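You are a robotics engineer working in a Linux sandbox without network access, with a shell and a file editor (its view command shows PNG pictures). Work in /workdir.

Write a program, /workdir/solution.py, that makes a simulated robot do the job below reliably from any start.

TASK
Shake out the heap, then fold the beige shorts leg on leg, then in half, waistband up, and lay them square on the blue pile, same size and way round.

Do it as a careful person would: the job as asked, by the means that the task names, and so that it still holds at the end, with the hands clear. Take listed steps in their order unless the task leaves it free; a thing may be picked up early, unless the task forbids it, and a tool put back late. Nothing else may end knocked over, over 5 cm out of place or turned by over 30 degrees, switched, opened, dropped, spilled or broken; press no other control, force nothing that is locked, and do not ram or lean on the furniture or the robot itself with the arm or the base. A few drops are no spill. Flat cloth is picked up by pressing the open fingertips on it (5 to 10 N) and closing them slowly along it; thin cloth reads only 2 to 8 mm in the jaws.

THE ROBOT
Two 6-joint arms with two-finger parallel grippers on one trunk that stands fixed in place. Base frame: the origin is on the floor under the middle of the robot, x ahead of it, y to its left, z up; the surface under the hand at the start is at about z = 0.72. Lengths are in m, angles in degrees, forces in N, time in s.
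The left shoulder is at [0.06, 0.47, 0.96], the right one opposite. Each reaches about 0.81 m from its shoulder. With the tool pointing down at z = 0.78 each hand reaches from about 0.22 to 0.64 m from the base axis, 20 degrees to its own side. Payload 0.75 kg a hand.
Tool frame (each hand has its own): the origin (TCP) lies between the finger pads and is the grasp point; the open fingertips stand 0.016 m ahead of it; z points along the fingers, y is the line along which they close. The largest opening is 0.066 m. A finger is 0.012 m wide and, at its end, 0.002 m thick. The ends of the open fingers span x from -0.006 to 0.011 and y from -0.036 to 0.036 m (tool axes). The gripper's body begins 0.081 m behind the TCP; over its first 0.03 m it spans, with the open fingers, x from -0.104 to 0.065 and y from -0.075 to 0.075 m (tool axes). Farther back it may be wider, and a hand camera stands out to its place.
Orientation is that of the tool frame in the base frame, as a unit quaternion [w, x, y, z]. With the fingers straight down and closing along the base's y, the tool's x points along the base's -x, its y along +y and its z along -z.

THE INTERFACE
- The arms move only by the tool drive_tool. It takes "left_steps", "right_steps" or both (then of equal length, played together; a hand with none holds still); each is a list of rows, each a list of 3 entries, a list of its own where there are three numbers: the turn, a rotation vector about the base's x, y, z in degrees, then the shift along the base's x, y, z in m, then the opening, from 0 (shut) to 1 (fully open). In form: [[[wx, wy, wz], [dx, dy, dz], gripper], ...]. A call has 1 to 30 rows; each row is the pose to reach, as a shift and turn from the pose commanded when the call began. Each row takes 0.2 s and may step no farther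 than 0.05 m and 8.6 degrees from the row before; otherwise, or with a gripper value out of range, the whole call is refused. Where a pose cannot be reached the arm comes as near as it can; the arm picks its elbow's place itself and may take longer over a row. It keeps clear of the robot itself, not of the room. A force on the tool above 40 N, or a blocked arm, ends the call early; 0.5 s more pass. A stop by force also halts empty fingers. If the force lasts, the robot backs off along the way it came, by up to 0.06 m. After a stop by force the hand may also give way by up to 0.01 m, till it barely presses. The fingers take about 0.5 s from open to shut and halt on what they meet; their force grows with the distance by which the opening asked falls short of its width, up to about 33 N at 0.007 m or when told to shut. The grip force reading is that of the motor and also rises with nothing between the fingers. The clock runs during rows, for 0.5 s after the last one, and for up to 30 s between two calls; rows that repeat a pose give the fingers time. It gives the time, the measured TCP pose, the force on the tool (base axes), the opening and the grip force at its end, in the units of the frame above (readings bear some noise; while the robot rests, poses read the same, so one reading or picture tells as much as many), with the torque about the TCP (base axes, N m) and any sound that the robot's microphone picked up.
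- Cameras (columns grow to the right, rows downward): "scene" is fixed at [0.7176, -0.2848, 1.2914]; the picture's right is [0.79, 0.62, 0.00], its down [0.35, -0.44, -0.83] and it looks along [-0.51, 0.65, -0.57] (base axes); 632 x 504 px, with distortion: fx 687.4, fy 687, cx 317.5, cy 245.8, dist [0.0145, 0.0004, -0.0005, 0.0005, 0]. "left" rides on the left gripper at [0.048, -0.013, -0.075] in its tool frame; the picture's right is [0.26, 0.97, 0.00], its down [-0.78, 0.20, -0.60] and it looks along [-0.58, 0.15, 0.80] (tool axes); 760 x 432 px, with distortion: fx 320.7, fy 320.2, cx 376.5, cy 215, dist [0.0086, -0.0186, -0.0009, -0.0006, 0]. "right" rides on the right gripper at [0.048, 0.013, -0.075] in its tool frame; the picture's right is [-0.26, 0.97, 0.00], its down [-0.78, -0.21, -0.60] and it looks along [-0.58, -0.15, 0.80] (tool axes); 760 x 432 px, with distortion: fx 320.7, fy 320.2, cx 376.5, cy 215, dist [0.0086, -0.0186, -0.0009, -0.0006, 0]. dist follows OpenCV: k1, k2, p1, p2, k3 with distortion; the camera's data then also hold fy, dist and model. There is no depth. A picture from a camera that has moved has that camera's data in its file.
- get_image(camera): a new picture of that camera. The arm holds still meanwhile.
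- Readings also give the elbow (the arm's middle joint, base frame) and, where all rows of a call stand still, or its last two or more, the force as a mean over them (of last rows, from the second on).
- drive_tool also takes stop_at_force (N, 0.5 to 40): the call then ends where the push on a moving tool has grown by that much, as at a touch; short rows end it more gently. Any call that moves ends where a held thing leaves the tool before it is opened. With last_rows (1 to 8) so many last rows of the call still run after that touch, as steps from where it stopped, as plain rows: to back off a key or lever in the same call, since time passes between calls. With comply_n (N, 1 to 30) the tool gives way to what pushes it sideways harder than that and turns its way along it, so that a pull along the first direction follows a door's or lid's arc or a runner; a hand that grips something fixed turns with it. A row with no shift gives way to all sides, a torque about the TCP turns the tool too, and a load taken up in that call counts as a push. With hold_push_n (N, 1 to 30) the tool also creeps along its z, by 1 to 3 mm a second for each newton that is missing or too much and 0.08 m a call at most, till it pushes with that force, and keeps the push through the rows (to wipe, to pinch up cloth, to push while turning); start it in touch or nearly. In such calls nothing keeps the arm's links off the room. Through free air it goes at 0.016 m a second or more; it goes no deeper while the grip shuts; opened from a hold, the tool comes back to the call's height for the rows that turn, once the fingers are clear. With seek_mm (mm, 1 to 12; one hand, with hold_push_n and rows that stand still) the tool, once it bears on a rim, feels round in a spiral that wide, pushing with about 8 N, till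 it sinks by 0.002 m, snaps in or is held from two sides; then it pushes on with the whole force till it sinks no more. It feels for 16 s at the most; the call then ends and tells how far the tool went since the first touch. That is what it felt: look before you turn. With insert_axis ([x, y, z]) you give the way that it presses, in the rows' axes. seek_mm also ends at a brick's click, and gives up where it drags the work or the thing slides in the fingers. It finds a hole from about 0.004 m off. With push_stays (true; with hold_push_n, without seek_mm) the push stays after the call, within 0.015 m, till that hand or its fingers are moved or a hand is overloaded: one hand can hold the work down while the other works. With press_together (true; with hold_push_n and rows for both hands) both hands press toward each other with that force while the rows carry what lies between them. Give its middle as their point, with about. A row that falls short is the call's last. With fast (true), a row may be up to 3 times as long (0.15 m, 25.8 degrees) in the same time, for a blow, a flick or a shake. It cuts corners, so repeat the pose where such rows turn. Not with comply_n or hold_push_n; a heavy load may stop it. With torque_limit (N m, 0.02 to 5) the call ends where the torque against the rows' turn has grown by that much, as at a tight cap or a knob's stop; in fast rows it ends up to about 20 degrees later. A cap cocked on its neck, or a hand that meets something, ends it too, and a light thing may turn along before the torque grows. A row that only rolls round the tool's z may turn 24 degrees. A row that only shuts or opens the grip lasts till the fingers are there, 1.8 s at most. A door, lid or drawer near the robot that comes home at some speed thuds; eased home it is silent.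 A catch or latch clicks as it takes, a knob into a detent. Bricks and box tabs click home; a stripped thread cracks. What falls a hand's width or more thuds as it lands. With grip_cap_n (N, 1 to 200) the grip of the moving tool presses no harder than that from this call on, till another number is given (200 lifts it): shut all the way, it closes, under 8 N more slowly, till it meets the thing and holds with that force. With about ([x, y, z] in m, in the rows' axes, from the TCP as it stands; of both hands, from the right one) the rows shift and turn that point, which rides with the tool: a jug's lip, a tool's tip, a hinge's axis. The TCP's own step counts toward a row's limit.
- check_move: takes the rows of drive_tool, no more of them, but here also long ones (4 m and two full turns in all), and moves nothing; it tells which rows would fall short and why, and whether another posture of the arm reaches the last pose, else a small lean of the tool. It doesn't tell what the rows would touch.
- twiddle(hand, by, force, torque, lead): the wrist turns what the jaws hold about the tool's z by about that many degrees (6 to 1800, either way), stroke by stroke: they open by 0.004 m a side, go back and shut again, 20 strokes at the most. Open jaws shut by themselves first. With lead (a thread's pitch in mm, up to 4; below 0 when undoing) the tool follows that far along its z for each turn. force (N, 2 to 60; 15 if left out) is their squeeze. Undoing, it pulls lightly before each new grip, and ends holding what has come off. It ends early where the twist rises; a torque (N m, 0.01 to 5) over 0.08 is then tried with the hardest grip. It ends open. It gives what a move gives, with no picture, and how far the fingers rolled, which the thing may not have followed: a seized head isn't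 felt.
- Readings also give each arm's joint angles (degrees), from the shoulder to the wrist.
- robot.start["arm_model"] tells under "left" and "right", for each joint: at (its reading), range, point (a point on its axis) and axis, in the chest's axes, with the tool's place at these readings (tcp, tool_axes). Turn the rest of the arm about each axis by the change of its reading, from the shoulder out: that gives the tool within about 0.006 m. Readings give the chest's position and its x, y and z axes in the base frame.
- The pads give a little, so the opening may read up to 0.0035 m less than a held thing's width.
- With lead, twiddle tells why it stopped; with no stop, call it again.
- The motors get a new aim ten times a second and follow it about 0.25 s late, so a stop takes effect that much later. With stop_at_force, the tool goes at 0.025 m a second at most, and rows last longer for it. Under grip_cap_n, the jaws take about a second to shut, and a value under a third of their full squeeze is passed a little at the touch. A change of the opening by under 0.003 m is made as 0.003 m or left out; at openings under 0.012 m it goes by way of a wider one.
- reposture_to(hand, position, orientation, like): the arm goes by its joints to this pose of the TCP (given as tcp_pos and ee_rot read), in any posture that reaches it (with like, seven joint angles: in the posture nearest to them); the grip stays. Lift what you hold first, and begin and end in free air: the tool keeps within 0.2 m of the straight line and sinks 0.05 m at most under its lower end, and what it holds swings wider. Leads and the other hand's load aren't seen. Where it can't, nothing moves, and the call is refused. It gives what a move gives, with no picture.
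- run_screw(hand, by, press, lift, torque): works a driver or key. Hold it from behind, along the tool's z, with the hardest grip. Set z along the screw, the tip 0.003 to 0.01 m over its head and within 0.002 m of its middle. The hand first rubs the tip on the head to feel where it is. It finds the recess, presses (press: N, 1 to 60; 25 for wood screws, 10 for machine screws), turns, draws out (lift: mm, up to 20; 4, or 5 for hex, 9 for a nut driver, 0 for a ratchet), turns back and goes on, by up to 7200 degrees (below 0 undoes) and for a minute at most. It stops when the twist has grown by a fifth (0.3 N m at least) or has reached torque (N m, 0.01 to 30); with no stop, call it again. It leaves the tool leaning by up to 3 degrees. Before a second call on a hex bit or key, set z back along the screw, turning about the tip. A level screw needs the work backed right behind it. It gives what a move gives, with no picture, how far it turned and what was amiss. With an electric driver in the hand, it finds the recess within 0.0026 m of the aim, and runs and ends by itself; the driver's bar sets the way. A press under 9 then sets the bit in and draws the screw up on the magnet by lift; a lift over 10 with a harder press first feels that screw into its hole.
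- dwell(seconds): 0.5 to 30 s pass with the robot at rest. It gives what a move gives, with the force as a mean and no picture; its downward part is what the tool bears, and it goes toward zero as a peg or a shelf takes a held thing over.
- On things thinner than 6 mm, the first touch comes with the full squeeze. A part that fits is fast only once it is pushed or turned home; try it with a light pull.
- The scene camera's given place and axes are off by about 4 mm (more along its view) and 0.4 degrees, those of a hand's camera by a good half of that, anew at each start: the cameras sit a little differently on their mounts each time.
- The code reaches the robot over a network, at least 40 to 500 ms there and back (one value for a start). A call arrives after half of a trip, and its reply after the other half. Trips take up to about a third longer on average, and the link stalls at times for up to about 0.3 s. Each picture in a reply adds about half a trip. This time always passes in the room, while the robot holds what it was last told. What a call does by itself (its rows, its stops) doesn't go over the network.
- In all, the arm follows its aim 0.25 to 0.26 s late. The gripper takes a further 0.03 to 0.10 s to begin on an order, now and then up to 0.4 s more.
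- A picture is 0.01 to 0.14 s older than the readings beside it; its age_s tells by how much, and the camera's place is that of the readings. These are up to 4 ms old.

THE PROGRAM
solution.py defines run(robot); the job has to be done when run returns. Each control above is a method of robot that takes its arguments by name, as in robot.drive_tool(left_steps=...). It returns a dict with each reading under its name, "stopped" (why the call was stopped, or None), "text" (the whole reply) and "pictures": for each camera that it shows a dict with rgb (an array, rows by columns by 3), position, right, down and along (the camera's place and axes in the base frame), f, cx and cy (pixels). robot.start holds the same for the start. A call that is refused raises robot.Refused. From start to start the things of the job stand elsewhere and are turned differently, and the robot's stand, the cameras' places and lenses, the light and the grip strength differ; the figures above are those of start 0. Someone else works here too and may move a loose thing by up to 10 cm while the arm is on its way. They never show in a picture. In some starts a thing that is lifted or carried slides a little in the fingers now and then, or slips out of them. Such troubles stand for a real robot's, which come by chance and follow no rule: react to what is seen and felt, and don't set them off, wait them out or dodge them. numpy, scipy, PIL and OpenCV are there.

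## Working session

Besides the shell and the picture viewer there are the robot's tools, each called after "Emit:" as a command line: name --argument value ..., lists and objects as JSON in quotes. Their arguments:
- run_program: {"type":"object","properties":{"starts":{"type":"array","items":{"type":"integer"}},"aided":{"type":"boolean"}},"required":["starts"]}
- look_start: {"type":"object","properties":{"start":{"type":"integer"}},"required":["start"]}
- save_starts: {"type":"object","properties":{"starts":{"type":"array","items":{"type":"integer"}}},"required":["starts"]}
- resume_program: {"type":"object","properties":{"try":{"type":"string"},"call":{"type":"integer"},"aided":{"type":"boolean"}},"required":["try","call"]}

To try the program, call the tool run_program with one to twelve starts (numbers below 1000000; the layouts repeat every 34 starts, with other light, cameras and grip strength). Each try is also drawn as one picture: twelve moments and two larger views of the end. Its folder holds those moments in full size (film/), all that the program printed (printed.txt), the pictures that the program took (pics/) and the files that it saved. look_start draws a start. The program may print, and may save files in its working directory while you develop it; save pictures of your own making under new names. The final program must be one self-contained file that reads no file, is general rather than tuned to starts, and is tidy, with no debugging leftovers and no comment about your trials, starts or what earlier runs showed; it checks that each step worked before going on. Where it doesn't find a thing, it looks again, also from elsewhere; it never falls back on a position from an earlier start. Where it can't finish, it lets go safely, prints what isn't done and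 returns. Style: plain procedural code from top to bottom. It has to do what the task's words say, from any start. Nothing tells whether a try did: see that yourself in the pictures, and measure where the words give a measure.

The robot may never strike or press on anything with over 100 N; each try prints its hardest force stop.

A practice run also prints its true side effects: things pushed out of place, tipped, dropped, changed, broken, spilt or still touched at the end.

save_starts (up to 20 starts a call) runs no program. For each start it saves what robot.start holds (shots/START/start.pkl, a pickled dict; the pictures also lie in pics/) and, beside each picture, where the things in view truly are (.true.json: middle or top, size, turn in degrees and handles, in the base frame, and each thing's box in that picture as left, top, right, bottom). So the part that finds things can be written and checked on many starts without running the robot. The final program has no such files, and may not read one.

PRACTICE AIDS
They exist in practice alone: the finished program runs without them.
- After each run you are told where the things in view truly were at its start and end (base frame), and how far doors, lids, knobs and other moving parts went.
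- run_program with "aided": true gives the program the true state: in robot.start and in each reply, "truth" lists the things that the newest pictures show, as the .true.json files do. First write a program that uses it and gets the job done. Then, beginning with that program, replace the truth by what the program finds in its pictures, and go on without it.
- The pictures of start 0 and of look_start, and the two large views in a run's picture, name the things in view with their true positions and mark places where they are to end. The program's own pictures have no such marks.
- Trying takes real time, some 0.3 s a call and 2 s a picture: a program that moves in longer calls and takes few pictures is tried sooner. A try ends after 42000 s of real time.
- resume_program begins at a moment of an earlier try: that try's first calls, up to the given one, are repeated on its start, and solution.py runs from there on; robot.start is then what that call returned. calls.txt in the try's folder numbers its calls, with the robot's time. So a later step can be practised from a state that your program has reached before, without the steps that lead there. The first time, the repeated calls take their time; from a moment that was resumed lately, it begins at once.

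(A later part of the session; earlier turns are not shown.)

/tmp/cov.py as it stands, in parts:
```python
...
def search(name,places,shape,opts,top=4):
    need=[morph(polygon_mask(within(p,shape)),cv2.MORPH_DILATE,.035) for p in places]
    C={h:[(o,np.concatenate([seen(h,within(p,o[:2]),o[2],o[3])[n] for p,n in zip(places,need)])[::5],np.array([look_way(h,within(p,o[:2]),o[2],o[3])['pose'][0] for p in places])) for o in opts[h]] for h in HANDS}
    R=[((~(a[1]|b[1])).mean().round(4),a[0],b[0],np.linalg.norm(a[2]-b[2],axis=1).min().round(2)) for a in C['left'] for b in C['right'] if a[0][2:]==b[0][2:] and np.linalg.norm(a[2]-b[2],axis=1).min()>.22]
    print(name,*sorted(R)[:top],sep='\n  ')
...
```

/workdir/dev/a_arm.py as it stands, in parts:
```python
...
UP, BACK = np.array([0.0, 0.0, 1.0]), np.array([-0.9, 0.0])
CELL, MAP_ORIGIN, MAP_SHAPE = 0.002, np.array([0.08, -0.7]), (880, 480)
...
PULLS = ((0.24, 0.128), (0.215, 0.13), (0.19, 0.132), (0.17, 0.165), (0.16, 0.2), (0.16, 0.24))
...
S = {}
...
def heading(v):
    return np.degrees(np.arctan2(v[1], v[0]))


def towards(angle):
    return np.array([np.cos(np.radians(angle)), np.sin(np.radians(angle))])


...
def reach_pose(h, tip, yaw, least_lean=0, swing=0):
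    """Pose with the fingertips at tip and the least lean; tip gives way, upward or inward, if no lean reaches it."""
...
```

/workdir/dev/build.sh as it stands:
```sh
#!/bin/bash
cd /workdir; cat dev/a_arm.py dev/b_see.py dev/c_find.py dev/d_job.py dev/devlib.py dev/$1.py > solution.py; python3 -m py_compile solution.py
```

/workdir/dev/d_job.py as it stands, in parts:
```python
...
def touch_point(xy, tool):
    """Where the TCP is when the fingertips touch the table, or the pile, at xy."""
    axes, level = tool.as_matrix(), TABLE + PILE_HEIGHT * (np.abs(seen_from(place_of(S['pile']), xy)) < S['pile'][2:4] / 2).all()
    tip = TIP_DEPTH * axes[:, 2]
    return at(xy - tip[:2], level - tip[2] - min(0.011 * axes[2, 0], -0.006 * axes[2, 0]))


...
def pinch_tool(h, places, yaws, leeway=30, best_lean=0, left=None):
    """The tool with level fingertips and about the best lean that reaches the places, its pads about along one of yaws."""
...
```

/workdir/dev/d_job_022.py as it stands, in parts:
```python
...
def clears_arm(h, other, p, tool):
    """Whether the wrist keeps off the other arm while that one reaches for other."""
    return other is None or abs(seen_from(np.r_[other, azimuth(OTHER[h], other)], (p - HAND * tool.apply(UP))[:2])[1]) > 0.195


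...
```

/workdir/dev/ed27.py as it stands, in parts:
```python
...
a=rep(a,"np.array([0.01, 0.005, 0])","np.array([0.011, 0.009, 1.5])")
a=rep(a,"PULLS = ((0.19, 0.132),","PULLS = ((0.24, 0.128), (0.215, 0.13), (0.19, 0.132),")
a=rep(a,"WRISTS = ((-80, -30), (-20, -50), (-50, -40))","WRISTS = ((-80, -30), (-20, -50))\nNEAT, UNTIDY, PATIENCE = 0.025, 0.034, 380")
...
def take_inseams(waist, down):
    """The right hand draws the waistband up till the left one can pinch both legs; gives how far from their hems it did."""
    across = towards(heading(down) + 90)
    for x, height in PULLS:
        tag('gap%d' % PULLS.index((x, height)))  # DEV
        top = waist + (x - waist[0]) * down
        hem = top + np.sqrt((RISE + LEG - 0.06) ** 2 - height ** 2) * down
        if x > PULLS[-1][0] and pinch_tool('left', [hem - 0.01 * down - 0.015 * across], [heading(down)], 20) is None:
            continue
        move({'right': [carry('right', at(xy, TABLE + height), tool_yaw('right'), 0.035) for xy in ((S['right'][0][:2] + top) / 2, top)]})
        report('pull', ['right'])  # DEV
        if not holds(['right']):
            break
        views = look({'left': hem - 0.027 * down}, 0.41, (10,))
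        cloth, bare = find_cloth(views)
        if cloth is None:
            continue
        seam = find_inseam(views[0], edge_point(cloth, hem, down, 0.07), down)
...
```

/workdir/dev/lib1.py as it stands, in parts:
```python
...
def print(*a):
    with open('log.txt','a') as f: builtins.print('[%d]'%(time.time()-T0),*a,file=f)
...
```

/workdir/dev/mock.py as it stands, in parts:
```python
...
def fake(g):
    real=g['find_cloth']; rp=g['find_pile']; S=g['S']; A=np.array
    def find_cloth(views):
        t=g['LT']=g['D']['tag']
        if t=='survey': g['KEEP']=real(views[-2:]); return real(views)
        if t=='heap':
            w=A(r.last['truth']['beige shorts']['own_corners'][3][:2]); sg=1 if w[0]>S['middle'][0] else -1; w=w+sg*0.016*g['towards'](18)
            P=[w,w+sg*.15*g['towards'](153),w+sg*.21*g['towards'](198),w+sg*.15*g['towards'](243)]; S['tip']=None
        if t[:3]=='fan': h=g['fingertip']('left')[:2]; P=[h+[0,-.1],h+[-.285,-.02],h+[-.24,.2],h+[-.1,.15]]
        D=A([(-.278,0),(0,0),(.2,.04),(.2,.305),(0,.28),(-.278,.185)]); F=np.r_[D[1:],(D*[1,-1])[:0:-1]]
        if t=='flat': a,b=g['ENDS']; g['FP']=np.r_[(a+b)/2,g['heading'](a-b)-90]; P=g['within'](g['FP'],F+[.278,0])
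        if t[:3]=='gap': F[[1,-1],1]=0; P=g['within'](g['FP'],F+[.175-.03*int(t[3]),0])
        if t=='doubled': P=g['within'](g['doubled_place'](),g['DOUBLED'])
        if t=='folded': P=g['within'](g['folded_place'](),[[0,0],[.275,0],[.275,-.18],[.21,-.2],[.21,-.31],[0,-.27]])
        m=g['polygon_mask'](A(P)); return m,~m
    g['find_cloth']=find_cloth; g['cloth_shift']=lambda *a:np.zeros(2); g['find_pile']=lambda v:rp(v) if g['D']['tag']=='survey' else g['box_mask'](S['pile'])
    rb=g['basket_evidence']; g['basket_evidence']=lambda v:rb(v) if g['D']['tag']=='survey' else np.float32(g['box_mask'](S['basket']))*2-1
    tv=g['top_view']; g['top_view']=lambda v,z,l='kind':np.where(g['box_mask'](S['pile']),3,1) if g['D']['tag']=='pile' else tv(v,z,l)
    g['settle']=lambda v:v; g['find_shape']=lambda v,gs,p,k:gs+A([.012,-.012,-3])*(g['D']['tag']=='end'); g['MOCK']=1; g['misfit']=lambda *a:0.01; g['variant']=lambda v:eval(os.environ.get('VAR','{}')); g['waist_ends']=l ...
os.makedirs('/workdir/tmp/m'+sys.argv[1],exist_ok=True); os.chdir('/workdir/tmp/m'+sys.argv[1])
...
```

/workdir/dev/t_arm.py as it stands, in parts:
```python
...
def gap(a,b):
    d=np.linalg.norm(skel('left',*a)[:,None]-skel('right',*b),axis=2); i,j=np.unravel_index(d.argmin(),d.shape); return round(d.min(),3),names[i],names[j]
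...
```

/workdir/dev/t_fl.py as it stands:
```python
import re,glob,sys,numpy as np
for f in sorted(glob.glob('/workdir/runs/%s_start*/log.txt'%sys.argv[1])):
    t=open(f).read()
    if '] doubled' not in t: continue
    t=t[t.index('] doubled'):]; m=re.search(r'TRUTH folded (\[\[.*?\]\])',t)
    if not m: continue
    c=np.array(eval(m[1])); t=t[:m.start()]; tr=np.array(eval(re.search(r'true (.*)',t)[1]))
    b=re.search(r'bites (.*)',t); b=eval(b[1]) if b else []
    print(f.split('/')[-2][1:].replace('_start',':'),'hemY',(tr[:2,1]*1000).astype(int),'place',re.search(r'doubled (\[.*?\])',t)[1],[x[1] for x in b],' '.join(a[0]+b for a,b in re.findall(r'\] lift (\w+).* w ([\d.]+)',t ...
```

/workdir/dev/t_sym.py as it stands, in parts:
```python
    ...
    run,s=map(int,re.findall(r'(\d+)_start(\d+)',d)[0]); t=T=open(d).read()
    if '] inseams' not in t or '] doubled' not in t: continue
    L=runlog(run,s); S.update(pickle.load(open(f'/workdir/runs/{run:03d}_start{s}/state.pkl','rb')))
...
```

```bash
cd /workdir; grep -l "other arm" runs/02[3-6]*/log.txt; grep -B6 -A8 "other arm" runs/02*_start46/log.txt | cut -c1-200 | head -30; cd dev; cat > t_gap2.py <<'EOF'
from t_arm import *
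import re,glob
S['pile']=np.array([.5,.5,.3,.3,0]); S['clutter']=np.zeros(MAP_SHAPE,bool); S['fit']={'left':np.zeros(12),'right':np.zeros(12)}
for f in sorted(glob.glob('/workdir/runs/02[356]_start*/log.txt')):
    t=open(f).read()
    if '] inseams' not in t: continue
    i=t.index('] inseams'); m=re.search(r'\] shut left (\[.*?\])',t[i:])
    if not m: continue
    l=np.array(eval(m[1])); r=np.array(eval(re.findall(r'\] pull right (\[.*?\])',t[:i+m.start()])[-1])); yaw=heading(l-r)
    tl=pinch_tool('left',[l[:2]+.008*towards(yaw)],[yaw],20); tr=reach_pose('right',r-[.008,0,.01],yaw)[1]
    if tl is None: continue
    print(f.split('/')[-2],l,r,round(np.degrees(np.arccos(-.9999*tl.apply(UP)[2]))),round(np.degrees(np.arccos(-.9999*tr.apply(UP)[2]))),gap((l,tl),(r,tr)),gap((l-.09*tl.apply(UP),tl),(r,tr)),'MEET'*('other arm' in t[i:i+m.end()]))
EOF
python3 t_gap2.py
```

```text
runs/025_start38/log.txt
runs/026_start46/log.txt
[2552|144.3] low right [0.32, 0.037, 0.761] err [-1, -2, 0] r [1.2, -0.3, -0.2] Fz 4.1 w 65.9 g 0.1
[2599|146.5] press right [0.323, 0.041, 0.738] err [2, 3, -2] r [-0.7, -0.6, 0.5] Fz 11.2 w 65.9 g 0.1
[2689|149.6] shut right [0.325, 0.041, 0.738] err [2, 2, -1] r [-0.6, -0.2, 0.4] Fz 5.8 w 5.9 g 12.8
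[2728|151.2] lift right [0.322, 0.034, 0.762] err [-1, -5, -22] r [1.3, 0.9, 0.3] Fz -7.3 w 5.9 g 14.2
[2773|152.8] pull right [0.196, 0.024, 0.847] err [5, -3, -17] r [1.5, 0.4, 0.7] Fz -5.0 w 5.9 g 13.8
[2827|154.4] inseams [0.613, 0.04] 0.132 [0.613, 0.044] [0.614, 0.036] 0.008
[2884|157.5] STOPPED None row 12 (row 12: the arm would meet the other arm; short by 0.03 m and 0.0 degrees) [10, 12]
[2907|158.9] STOPPED None row 4 (row 4: the arm would meet the other arm; short by 0.023 m and 0.0 degrees) [2, 4]
[2918|159.6] STOPPED None row 1 (row 1: the arm would meet the other arm; short by 0.035 m and 0.0 degrees) [1, 2]
[2929|160.4] STOPPED None row 1 (row 1: the arm would meet the other arm; short by 0.028 m and 1.0 degrees) [2]
[2929|160.4] pull right [0.196, 0.024, 0.848] err [0, 0, 0] r [0.0, 0.0, 0.0] Fz -4.9 w 5.9 g 13.6
[2980|163.2] inseams [0.614, 0.04] 0.165 [0.615, 0.044] [0.615, 0.036] 0.008
[3032|166.3] STOPPED None row 12 (row 12: the arm would meet the other arm; short by 0.028 m and 0.0 degrees) [10, 12]
[3055|167.7] STOPPED None row 4 (row 4: the arm would meet the other arm; short by 0.02 m and 0.0 degrees) [2, 4]
[3071|168.5] STOPPED None row 1 (row 1: the arm would meet the other arm; short by 0.029 m and 1.0 degrees) [3, 4]
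[3091|169.2] STOPPED None row 1 (row 1: the arm would meet the other arm; short by 0.031 m and 0.0 degrees) [3]
[3091|169.2] pull right [0.195, 0.024, 0.849] err [0, 0, 0] r [0.0, 0.0, 0.0] Fz -3.3 w 5.9 g 14.1
[3158|172.3] inseams [0.612, 0.044] 0.2 [0.595, 0.048] [0.596, 0.036] 0.012
[3225|175.4] STOPPED None row 12 (row 12: the arm would meet the other arm; short by 0.015 m and 0.0 degrees) [10, 12]
[3268|176.8] STOPPED None row 4 (row 4: the arm would meet the other arm; short by 0.02 m and 0.0 degrees) [2, 4]
[3309|178.4] pull right [0.16, 0.029, 0.965] err [-1, 4, -7] r [0.6, 0.2, -0.4] Fz -2.9 w 5.9 g 14.2
[3364|181.4] inseams [0.509, 0.025] 0.24 [0.512, 0.029] [0.512, 0.023] 0.006
[3418|184.7] track [0.0, 0.0] 0.95
[3440|185.8] low left [0.462, 0.03, 0.758] err [0, 5, -5] r [-0.8, 0.5, -0.2] Fz 3.4 w 65.9 g 0.1
[3490|188.0] press left [0.467, 0.022, 0.741] err [5, -3, -2] r [1.0, -1.1, 0.3] Fz 12.0 w 65.9 g 0.0
[3548|190.6] shut left [0.467, 0.021, 0.741] err [8, -3, -1] r [1.1, -1.1, 0.4] Fz 3.4 w 8.5 g 14.4
[3583|192.2] lift left [0.457, 0.028, 0.76] err [-2, 3, -26] r [-1.1, 0.7, 0.5] Fz -8.4 w 8.1 g 13.0
[3720|198.0] track [0.0, -18.0] 0.88Traceback (most recent call last):
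  File "/workdir/dev/t_gap2.py", line 9, in <module>
    l=np.array(eval(m[1])); r=np.array(eval(re.findall(r'\] pull right (\[.*?\])',t[:i+m.start()])[-1])); yaw=heading(l-r)
                                            ~~~~~~~~~~~~~~~~~~~~~~~~~~~~~~~~~~~~~~~~~~~~~~~~~~~~~~^^^^
IndexError: list index out of range
```

```bash
cd /workdir/dev; sed -i "s/02\[356\]/02[56]/" t_gap2.py; cat >> t_gap2.py <<'EOF'
r=np.array([.196,.024,.847]); tr=reach_pose('right',r-[.008,0,.01],2)[1]; l=np.array([.578,.04]); tl=pinch_tool('left',[l],[2],20); p=touch_point(l,tl)
print('46', gap((p,tl),(r,tr)), gap((p-.09*tl.apply(UP),tl),(r,tr)), gap((p-.09*tl.apply(UP)+.03*UP,tl),(r,tr)), gap((p+.055*UP,tl),(r,tr)), gap((p+.025*UP,tl),(r,tr)), tr.apply(UP), tr.apply([-1,0,0]))
EOF
python3 t_gap2.py; grep "survey" ../runs/026_start46/log.txt
```

```text
025_start104 [0.56 0.08 0.74] [0.18 0.02 0.86] 32 45 (0.136, 'f4', 'motor') (0.096, 'f4', 'wr') 
025_start108 [0.58 0.08 0.74] [0.18 0.05 0.85] 32 45 (0.122, 'f3', 'wr') (0.084, 'f4', 'wr') 
025_start115 [0.57 0.05 0.74] [0.19 0.   0.86] 32 45 (0.141, 'f4', 'motor') (0.102, 'wr', 'wr') 
025_start119 [0.56 0.03 0.74] [0.19 0.03 0.86] 32 45 (0.126, 'f4', 'motor') (0.087, 'f4', 'wr') 
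025_start123 [0.56 0.1  0.74] [0.18 0.04 0.85] 20 45 (0.145, 'f3', 'wr') (0.127, 'f4', 'wr') 
025_start131 [0.56 0.07 0.74] [0.19 0.06 0.86] 24 45 (0.112, 'f3', 'wr') (0.087, 'f4', 'wr') 
025_start34 [0.57 0.05 0.74] [0.18 0.   0.86] 32 45 (0.147, 'f4', 'motor') (0.11, 'wr', 'wr') 
025_start35 [0.57 0.03 0.74] [0.18 0.02 0.85] 40 45 (0.121, 'f4', 'motor') (0.08, 'wr', 'wr') 
025_start38 [0.57 0.03 0.74] [ 0.18 -0.01  0.85] 32 45 (0.154, 'f4', 'motor') (0.121, 'wr', 'wr') 
025_start50 [0.56 0.04 0.74] [0.19 0.01 0.86] 32 45 (0.129, 'f4', 'motor') (0.089, 'wr', 'wr') 
026_start138 [0.58 0.01 0.74] [0.2  0.02 0.84] 44 45 (0.125, 'f4', 'motor') (0.091, 'wr', 'wr') 
026_start141 [0.57 0.01 0.74] [0.2  0.01 0.85] 36 45 (0.131, 'f4', 'motor') (0.094, 'wr', 'wr') 
026_start142 [0.57 0.08 0.74] [0.2  0.07 0.84] 24 45 (0.106, 'f3', 'wr') (0.093, 'f4', 'wr') 
026_start153 [0.56 0.04 0.74] [0.2  0.02 0.85] 36 45 (0.12, 'f4', 'wr') (0.071, 'wr', 'wr') 
026_start165 [0.57 0.11 0.74] [0.2  0.06 0.85] 24 45 (0.137, 'f3', 'wr') (0.116, 'f4', 'wr') 
026_start46 [0.47 0.02 0.74] [0.16 0.03 0.96] 16 1 (0.159, 'f2', 'motor') (0.118, 'f3', 'motor') MEET
026_start55 [0.58 0.09 0.74] [0.2  0.06 0.84] 28 45 (0.121, 'f3', 'wr') (0.096, 'f4', 'wr') 
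026_start71 [0.56 0.03 0.75] [ 0.2  -0.    0.85] 36 45 (0.119, 'wr', 'motor') (0.07, 'wr', 'wr') 
026_start72 [0.58 0.03 0.74] [0.19 0.01 0.85] 40 45 (0.142, 'f4', 'motor') (0.105, 'wr', 'wr') 
026_start88 [0.56 0.09 0.74] [0.2  0.05 0.84] 24 45 (0.115, 'f3', 'wr') (0.096, 'f4', 'wr') 
026_start90 [ 0.55 -0.    0.74] [ 0.17 -0.03  0.88] 40 1 (0.175, 'f3', 'motor') (0.132, 'wr', 'motor') 
46 (0.123, 'f4', 'wr') (0.076, 'wr', 'wr') (0.076, 'wr', 'wr') (0.107, 'f4', 'wr') (0.113, 'f4', 'wr') [-0.71  0.   -0.71] [ 0.71  0.03 -0.71]
[34|9.4] survey 0.183 [0.647, -0.31, 0.298, 0.222, -17.103] [0.399, 0.42, 0.275, 0.312, -10.552] [2.2, -0.1, -0.2, -4.9, 1.7, 0.9] [0.1, -0.4, 0.8, 1.0, -0.8, 1.8]
```

```bash
cd /workdir/dev; sed -i 's/PULLS = ((0.24, 0.128), (0.215, 0.13),/PULLS = ((0.215, 0.129),/' ed27.py; python3 ed27.py; sed -i "s/F+\[.175-.03/F+[.15-.03/; s/gs+A(\[.012,-.012,-3\])\*(g\['D'\]\['tag'\]=='end')/gs/" mock.py; cd ..; dev/build.sh e23; (python3 dev/mock.py 0 6 8 > tmp/m0.txt 2>&1 &  python3 dev/mock.py 12 21 27 > tmp/m1.txt 2>&1; wait); cat tmp/m0.txt tmp/m1.txt | grep -v "place\|compute" | cut -c1-200 | head -40; grep -h "bites" tmp/m0/log.txt tmp/m12/log.txt; cat dev/t_fb.py
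```

```text
0 t 115.8 flat gap (0.104, 'fing', 'motor') row 7 / 14 end 0.236 [array([0.32, 0.13, 1.22]), array([0.33, 0.02, 1.04])]
0 t 130.5 gap0 gap (0.103, 'motor', 'wr') row 2 / 12 end 0.142 [array([0.55, 0.01, 1.02]), array([0.22, 0.03, 0.85])]
0 t 134.7 hover gap (0.114, 'f4', 'motor') row 2 / 8 end 0.114 [array([0.59, 0.05, 0.75]), array([0.22, 0.03, 0.85])]
0 t 137.0 hover gap (0.112, 'f4', 'motor') row 4 / 7 end 0.113 [array([0.58, 0.05, 0.74]), array([0.22, 0.03, 0.85])]
0 t 139.1 hover gap (0.113, 'f4', 'motor') row 0 / 5 end 0.123 [array([0.58, 0.05, 0.75]), array([0.22, 0.03, 0.85])]
0 time 233 basket
6 t 128.9 gap0 gap (0.101, 'f3', 'wr') row 12 / 13 end 0.101 [array([0.58, 0.08, 0.83]), array([0.22, 0.07, 0.85])]
6 t 132.2 hover gap (0.083, 'f4', 'motor') row 1 / 2 end 0.083 [array([0.58, 0.08, 0.77]), array([0.22, 0.07, 0.85])]
6 t 133.3 hover gap (0.078, 'f4', 'motor') row 2 / 8 end 0.078 [array([0.58, 0.08, 0.74]), array([0.22, 0.07, 0.85])]
6 t 135.6 hover gap (0.075, 'f4', 'motor') row 3 / 7 end 0.076 [array([0.58, 0.08, 0.74]), array([0.22, 0.07, 0.85])]
6 t 137.7 hover gap (0.077, 'f4', 'motor') row 0 / 5 end 0.09 [array([0.58, 0.08, 0.75]), array([0.22, 0.07, 0.85])]
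6 time 232 basket
8 t 130.7 gap0 gap (0.094, 'motor', 'wr') row 2 / 12 end 0.133 [array([0.55, 0.  , 1.02]), array([0.22, 0.03, 0.85])]
8 t 133.8 hover gap (0.11, 'f4', 'motor') row 1 / 2 end 0.11 [array([0.58, 0.04, 0.77]), array([0.22, 0.03, 0.85])]
8 t 134.9 hover gap (0.105, 'f4', 'motor') row 2 / 8 end 0.105 [array([0.58, 0.04, 0.74]), array([0.22, 0.03, 0.85])]
8 t 137.2 hover gap (0.103, 'f4', 'motor') row 4 / 7 end 0.104 [array([0.58, 0.04, 0.74]), array([0.22, 0.03, 0.85])]
8 t 139.3 hover gap (0.105, 'f4', 'motor') row 0 / 5 end 0.115 [array([0.58, 0.04, 0.75]), array([0.22, 0.03, 0.85])]
8 time 233 basket
12 t 127.7 gap0 gap (0.11, 'motor', 'wr') row 3 / 5 end 0.11 [array([ 0.52, -0.02,  1.06]), array([0.23, 0.02, 0.86])]
12 t 129.7 gap0 gap (0.077, 'motor', 'wr') row 2 / 12 end 0.115 [array([ 0.54, -0.01,  1.03]), array([0.23, 0.02, 0.86])]
12 t 132.8 hover gap (0.094, 'f4', 'motor') row 1 / 2 end 0.094 [array([0.57, 0.02, 0.77]), array([0.23, 0.02, 0.86])]
12 t 133.9 hover gap (0.089, 'f4', 'motor') row 2 / 8 end 0.089 [array([0.57, 0.02, 0.75]), array([0.23, 0.02, 0.86])]
12 t 136.2 hover gap (0.086, 'f4', 'motor') row 4 / 7 end 0.087 [array([0.57, 0.02, 0.74]), array([0.23, 0.02, 0.86])]
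12 t 138.3 hover gap (0.088, 'f4', 'motor') row 0 / 5 end 0.098 [array([0.57, 0.02, 0.76]), array([0.23, 0.02, 0.86])]
12 t 169.5 hover gap (0.113, 'wr', 'motor') row 4 / 7 end 0.113 [array([0.53, 0.04, 0.74]), array([0.35, 0.03, 0.74])]
12 t 171.6 hover gap (0.113, 'f4', 'motor') row 4 / 5 end 0.113 [array([0.53, 0.04, 0.79]), array([0.35, 0.03, 0.79])]
12 t 173.3 hover gap (0.112, 'wr', 'motor') row 0 / 10 end 0.201 [array([0.54, 0.04, 0.83]), array([0.36, 0.02, 0.83])]
12 time 231 basket
21 t 129.5 gap0 gap (0.112, 'f3', 'wr') row 12 / 13 end 0.112 [array([0.58, 0.08, 0.83]), array([0.22, 0.06, 0.84])]
21 t 132.8 hover gap (0.103, 'f4', 'motor') row 1 / 2 end 0.103 [array([0.58, 0.08, 0.77]), array([0.22, 0.06, 0.84])]
21 t 133.9 hover gap (0.096, 'f4', 'motor') row 2 / 8 end 0.096 [array([0.58, 0.08, 0.74]), array([0.22, 0.06, 0.84])]
21 t 136.2 hover gap (0.092, 'f4', 'motor') row 4 / 7 end 0.094 [array([0.58, 0.08, 0.74]), array([0.22, 0.06, 0.84])]
21 t 138.3 hover gap (0.096, 'f4', 'motor') row 0 / 5 end 0.113 [array([0.58, 0.08, 0.75]), array([0.22, 0.06, 0.84])]
21 time 229 basket
27 t 128.5 gap0 gap (0.086, 'motor', 'wr') row 2 / 12 end 0.145 [array([0.55, 0.01, 1.02]), array([0.22, 0.02, 0.86])]
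27 time 230 basket
[6|160.2] bites [([0.555, 0.073], (-11, 20)), ([0.357, 0.063], (23, 40))]
[6|158.2] bites [([0.544, 0.086], (-11, 12)), ([0.346, 0.075], (13, 32))]
from t_base import *
import re
exec(open('d_job.py').read())
for f in sorted(glob.glob('/workdir/runs/%s_start*/log.txt'%sys.argv[1])):
    t=open(f).read()
    if '] doubled' not in t or 'TRUTH folded' not in t: continue
    S.update(pickle.load(open(f.replace('log.txt','state.pkl'),'rb'))); S['clutter']=np.zeros(MAP_SHAPE,bool)
    plan_=np.array(eval(re.search(r'\] place (.*)',t)[1])); m=re.search(r'\] doubled (\[.*?\]) (\[\[.*?\]\])',t); place=np.array(eval(m[1])); ends=within(place,eval(m[2])); across=towards(place[2]+90); o=[]
    for inset in(.034,.046,.06):
        r=[]
        for off in range(0,49,8):
            inner=ridge_bite('left',ends[0],-across,place[2]-90,MARGIN,[off])
            if inner[2] is None: r.append('x'); continue
            outer=ridge_bite('right',ends[1],across,place[2]-90,inset,left=(touch_point(inner[0],inner[2],TABLE),inner[2]))
            r.append('-' if outer[2] is None else '%d'%round(wrap(heading(outer[2].apply([0,1,0]))-place[2])/10))
        o.append(''.join(r))
    print(f.split('/')[-2][1:].replace('_start',':'),plan_,((place-plan_)*[1000,1000,1]).round(),*o)
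```

```bash
cd /workdir/dev; python3 t_fl.py '02[56]' | cut -c1-200; python3 t_seam3.py
```

```text
25:115 hemY [257 206] place [0.617, 0.091, 102.716] [(-3, 32), (33, 44)] l3.1 r5.5 l5.5 -> hems apart 53 waist 30
25:119 hemY [237 258] place [0.59, 0.079, 107.993] [(-14, 24), (18, 32)] l6.0 r7.7 -> hems apart 50 waist 74
25:123 hemY [216 275] place [0.554, 0.085, 100.166] [(-6, 16), (10, 28)] l9.9 r4.8 -> hems apart 49 waist 75
25:131 hemY [253 250] place [0.587, 0.104, 105.868] [(0, 20), (16, 32)] l6.4 r6.2 -> hems apart 48 waist 11
25:34 hemY [225 225] place [0.567, 0.116, 107.027] [(1, 12), (17, 28)] l6.3 r8.1 -> hems apart 53 waist 41
25:35 hemY [255 267] place [0.582, 0.115, 105.372] [(15, 24), (35, 44)] l7.8 r6.3 -> hems apart 45 waist 15
25:38 hemY [217 305] place [0.562, 0.073, 108.59] [(3, 24), (29, 28)] l7.4 r3.4 r8.6 -> hems apart 67 waist 51
25:50 hemY [258 251] place [0.616, 0.094, 100.755] [(-5, 28), (21, 44)] l7.2 r7.2 -> hems apart 43 waist 10
26:153 hemY [244 280] place [0.604, 0.074, 104.532] [(-17, 28), (15, 32)] l8.1 r5.2 -> hems apart 41 waist 30
26:165 hemY [266 265] place [0.599, 0.076, 94.131] [(-28, 24), (4, 36)] l3.5 r7.0 l5.5 -> hems apart 18 waist 21
26:46 hemY [258 174] place [0.597, 0.061, 98.15] [(-24, 28), (18, 36)] l6.7 r7.0 -> hems apart 280 waist 216
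26:55 hemY [294 240] place [0.597, 0.078, 93.018] [(-13, 24), (43, 40)] l5.2 r3.9 r6.0 -> hems apart 92 waist 15
26:72 hemY [284 254] place [0.606, 0.067, 99.245] [(-23, 28), (9, 32)] l4.6 r4.9 l6.1 -> hems apart 207 waist 29
26:88 hemY [269 254] place [0.588, 0.082, 99.558] [(-22, 20), (10, 32)] l5.1 r6.2 -> hems apart 41 waist 14
26:90 hemY [273 262] place [0.603, 0.052, 102.169] [(-20, 32), (12, 36)] l6.9 r5.7 -> hems apart 59 waist 19
```

View /workdir/tmp/a.png

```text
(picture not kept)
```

```bash
cd /workdir/dev; grep -n "^PULLS" a_arm_022.py a_arm_023.py; grep -n "def take_inseams" -A22 d_job_023.py | cut -c1-170; cd ..; for f in runs/023_start*/log.txt runs/026_start*/log.txt; do echo $(basename $(dirname $f)) $(grep -B400 -m1 "] inseams" $f | grep "] centre" | tail -1 | cut -d' ' -f3-) $(grep -B400 -m1 "] inseams" $f | grep "] shut right" | tail -1 | cut -d' ' -f4-6) $(grep -m1 "] inseams" $f | cut -d' ' -f3-8) $(grep -A12 -m1 "] inseams" $f | grep -m1 "shut left" | cut -d' ' -f4-6); done
```

```text
a_arm_022.py:32:PULLS = ((0.27, 0.12), (0.26, 0.18), (0.25, 0.22), (0.24, 0.26))
a_arm_023.py:34:PULLS = ((0.27, 0.12), (0.26, 0.18), (0.25, 0.22), (0.24, 0.26))
449:def take_inseams(waist, hem, down):
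450-    """The right hand draws the waistband up till the left one can pinch both legs by their hems."""
451-    for attempt, (x, height) in enumerate(PULLS):
452-        tag('gap%d' % attempt)  # DEV
453-        move({'right': [carry('right', at(waist + (x - waist[0]) * down, TABLE + height), tool_yaw('right'), 0.03, 36)]})
454-        hem = hem - 0.04 * down
455-        views = look({'left': waist + 0.34 * down}, 0.41, (10,))
456-        cloth, _ = find_cloth(views)
457-        if cloth is None or not holds(['right']):
458-            continue
459-        hem = edge_point(cloth, hem, down, 0.07)
460-        left, right = inseams(views[0], hem - HEM * down, down)
461-        hem = (edge_point(cloth, left + 0.03 * towards(heading(down) + 90), down)
462-               + edge_point(cloth, right - 0.03 * towards(heading(down) + 90), down)) / 2
463-        middle = hem - HEM * down
464-        note('inseams', hem, float(height), left, right, float(np.linalg.norm(left - right)))  # DEV
465-        bite = [middle, middle - 0.002 * down, pinch_tool('left', [middle], [heading(down)], 20)]
466-        if np.linalg.norm(left - right) < WIDEST_GAP and pinch({'left': bite}, cloth):
467-            return holds(HANDS)
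468-    return False
469-
470-
471-def fold_legs(cloth, waist, hem, down):
023_start36 [0.285, 0.045] [0.759, 0.089] 0.476 [0.309, 0.05, 0.739] [0.71, 0.069] 0.12 [0.673, 0.073] [0.675, [0.552, 0.013, 0.739]
023_start39 [0.293, 0.042] [0.746, 0.106] 0.458 [0.316, 0.051, 0.742] [0.701, 0.075] 0.12 [0.667, 0.073] [0.668, [0.615, 0.06, 0.737]
023_start40 [0.28, 0.123] [0.73, 0.183] 0.454 [0.307, 0.13, 0.74] [0.689, 0.191] 0.12 [0.656, 0.189] [0.657, [0.65, 0.184, 0.742]
023_start41
023_start43 [0.302, -0.007] [0.754, 0.062] 0.458 [0.327, -0.001, 0.743] [0.696, 0.037] 0.12 [0.666, 0.036] [0.667, [0.54, 0.006, 0.739]
023_start45 [0.293, 0.121] [0.75, 0.145] 0.458 [0.323, 0.122, 0.742] [0.684, 0.135] 0.12 [0.659, 0.14] [0.66, [0.639, 0.131, 0.743]
023_start47 [0.259, 0.131] [0.718, 0.193] 0.464 [0.298, 0.137, 0.744] [0.673, 0.171] 0.12 [0.657, 0.179] [0.66, [0.63, 0.162, 0.74]
023_start51 [0.3, 0.04] [0.762, 0.089] 0.464 [0.323, 0.039, 0.738] [0.701, 0.043] 0.12 [0.671, 0.043] [0.672, [0.556, 0.017, 0.744]
023_start54 [0.266, 0.104] [0.667, 0.181] 0.408 [0.299, 0.111, 0.747] [0.621, 0.208] 0.12 [0.598, 0.209] [0.6, [0.584, 0.2, 0.743]
023_start56 [0.354, -0.001] [0.808, 0.072] 0.46 [0.376, 0.004, 0.74] [0.724, 0.123] 0.12 [0.721, 0.143] [0.727,
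023_start63 [0.275, 0.127] [0.749, 0.194] 0.478 [0.312, 0.136, 0.748] [0.616, 0.162] 0.12 [0.612, 0.166] [0.614, [0.574, 0.158, 0.74]
023_start67 [0.267, 0.117] [0.722, 0.2] 0.462 [0.295, 0.128, 0.742] [0.68, 0.21] 0.12 [0.652, 0.208] [0.653, [0.639, 0.203, 0.739]
026_start109
026_start138 [0.297, 0.029] 0.47 [0.335, 0.033, 0.742] [0.621, 0.021] 0.132 [0.623, 0.03] [0.624, [0.579, 0.011, 0.742]
026_start141 [0.297, 0.024] 0.464 [0.33, 0.029, 0.742] [0.62, 0.032] 0.132 [0.622, 0.037] [0.623, [0.57, 0.015, 0.738]
026_start142 [0.294, 0.081] 0.462 [0.325, 0.089, 0.743] [0.609, 0.087] 0.132 [0.611, 0.091] [0.612, [0.566, 0.082, 0.743]
026_start153 [0.297, 0.034] 0.468 [0.331, 0.039, 0.739] [0.616, 0.051] 0.132 [0.621, 0.063] [0.623, [0.565, 0.038, 0.739]
026_start165 [0.279, 0.068] 0.466 [0.315, 0.08, 0.746] [0.617, 0.121] 0.132 [0.614, 0.123] [0.615, [0.573, 0.113, 0.739]
026_start46 [0.288, 0.036] 0.466 [0.325, 0.041, 0.738] [0.613, 0.04] 0.132 [0.613, 0.044] [0.614,
026_start55 [0.287, 0.068] 0.462 [0.318, 0.076, 0.74] [0.623, 0.094] 0.132 [0.625, 0.098] [0.626, [0.58, 0.089, 0.74]
026_start71 [0.293, 0.01] 0.458 [0.327, 0.018, 0.737] [0.604, 0.04] 0.132 [0.606, 0.049] [0.608, [0.556, 0.031, 0.746]
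026_start72 [0.294, 0.023] 0.482 [0.328, 0.03, 0.738] [0.617, 0.035] 0.132 [0.62, 0.038] [0.62, [0.581, 0.027, 0.743]
026_start88 [0.29, 0.066] 0.464 [0.326, 0.077, 0.744] [0.609, 0.094] 0.132 [0.613, 0.097] [0.614, [0.56, 0.085, 0.743]
026_start90 [0.297, -0.015] 0.476 [0.331, -0.01, 0.738] [0.616, 0.016] 0.132 [0.619, 0.02] [0.62, [0.546, -0.003, 0.741]
```

```bash
cd /workdir/dev; sed -i '/PULLS = ((0.215, 0.129),/d' ed27.py; python3 - <<'EOF'
s=open('ed27.py').read()
a="""        if x > PULLS[-1][0] and pinch_tool('left', [hem - 0.01 * down - 0.015 * across], [heading(down)], 20) is None:
            continue
"""
assert a in s; open('ed27.py','w').write(s.replace(a,''))
EOF
python3 ed27.py; sed -i "s/F+\[.15-.03/F+[.14-.035/" mock.py; cd ..; dev/build.sh e23; (python3 dev/mock.py 0 6 8 > tmp/m0.txt 2>&1 &  python3 dev/mock.py 12 21 27 > tmp/m1.txt 2>&1; wait); cat tmp/m0.txt tmp/m1.txt | grep -v "place\|compute" | cut -c1-200 | head -40; grep -h "bites" tmp/m0/log.txt tmp/m12/log.txt
```

```text
0 t 115.8 flat gap (0.104, 'fing', 'motor') row 7 / 14 end 0.236 [array([0.32, 0.13, 1.22]), array([0.33, 0.02, 1.04])]
0 time 233 basket
6 time 232 basket
8 time 233 basket
12 t 138.3 hover gap (0.114, 'f3', 'motor') row 3 / 5 end 0.114 [array([0.56, 0.02, 0.78]), array([0.2 , 0.02, 0.86])]
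12 t 169.5 hover gap (0.113, 'wr', 'motor') row 4 / 7 end 0.113 [array([0.53, 0.04, 0.74]), array([0.35, 0.03, 0.74])]
12 t 171.6 hover gap (0.113, 'f4', 'motor') row 4 / 5 end 0.113 [array([0.53, 0.04, 0.79]), array([0.35, 0.03, 0.79])]
12 t 173.3 hover gap (0.112, 'wr', 'motor') row 0 / 10 end 0.201 [array([0.54, 0.04, 0.83]), array([0.36, 0.02, 0.83])]
12 time 231 basket
21 time 229 basket
27 time 230 basket
[7|160.4] bites [([0.555, 0.073], (-11, 20)), ([0.357, 0.063], (23, 40))]
[7|158.4] bites [([0.544, 0.086], (-11, 12)), ([0.346, 0.075], (13, 32))]
```

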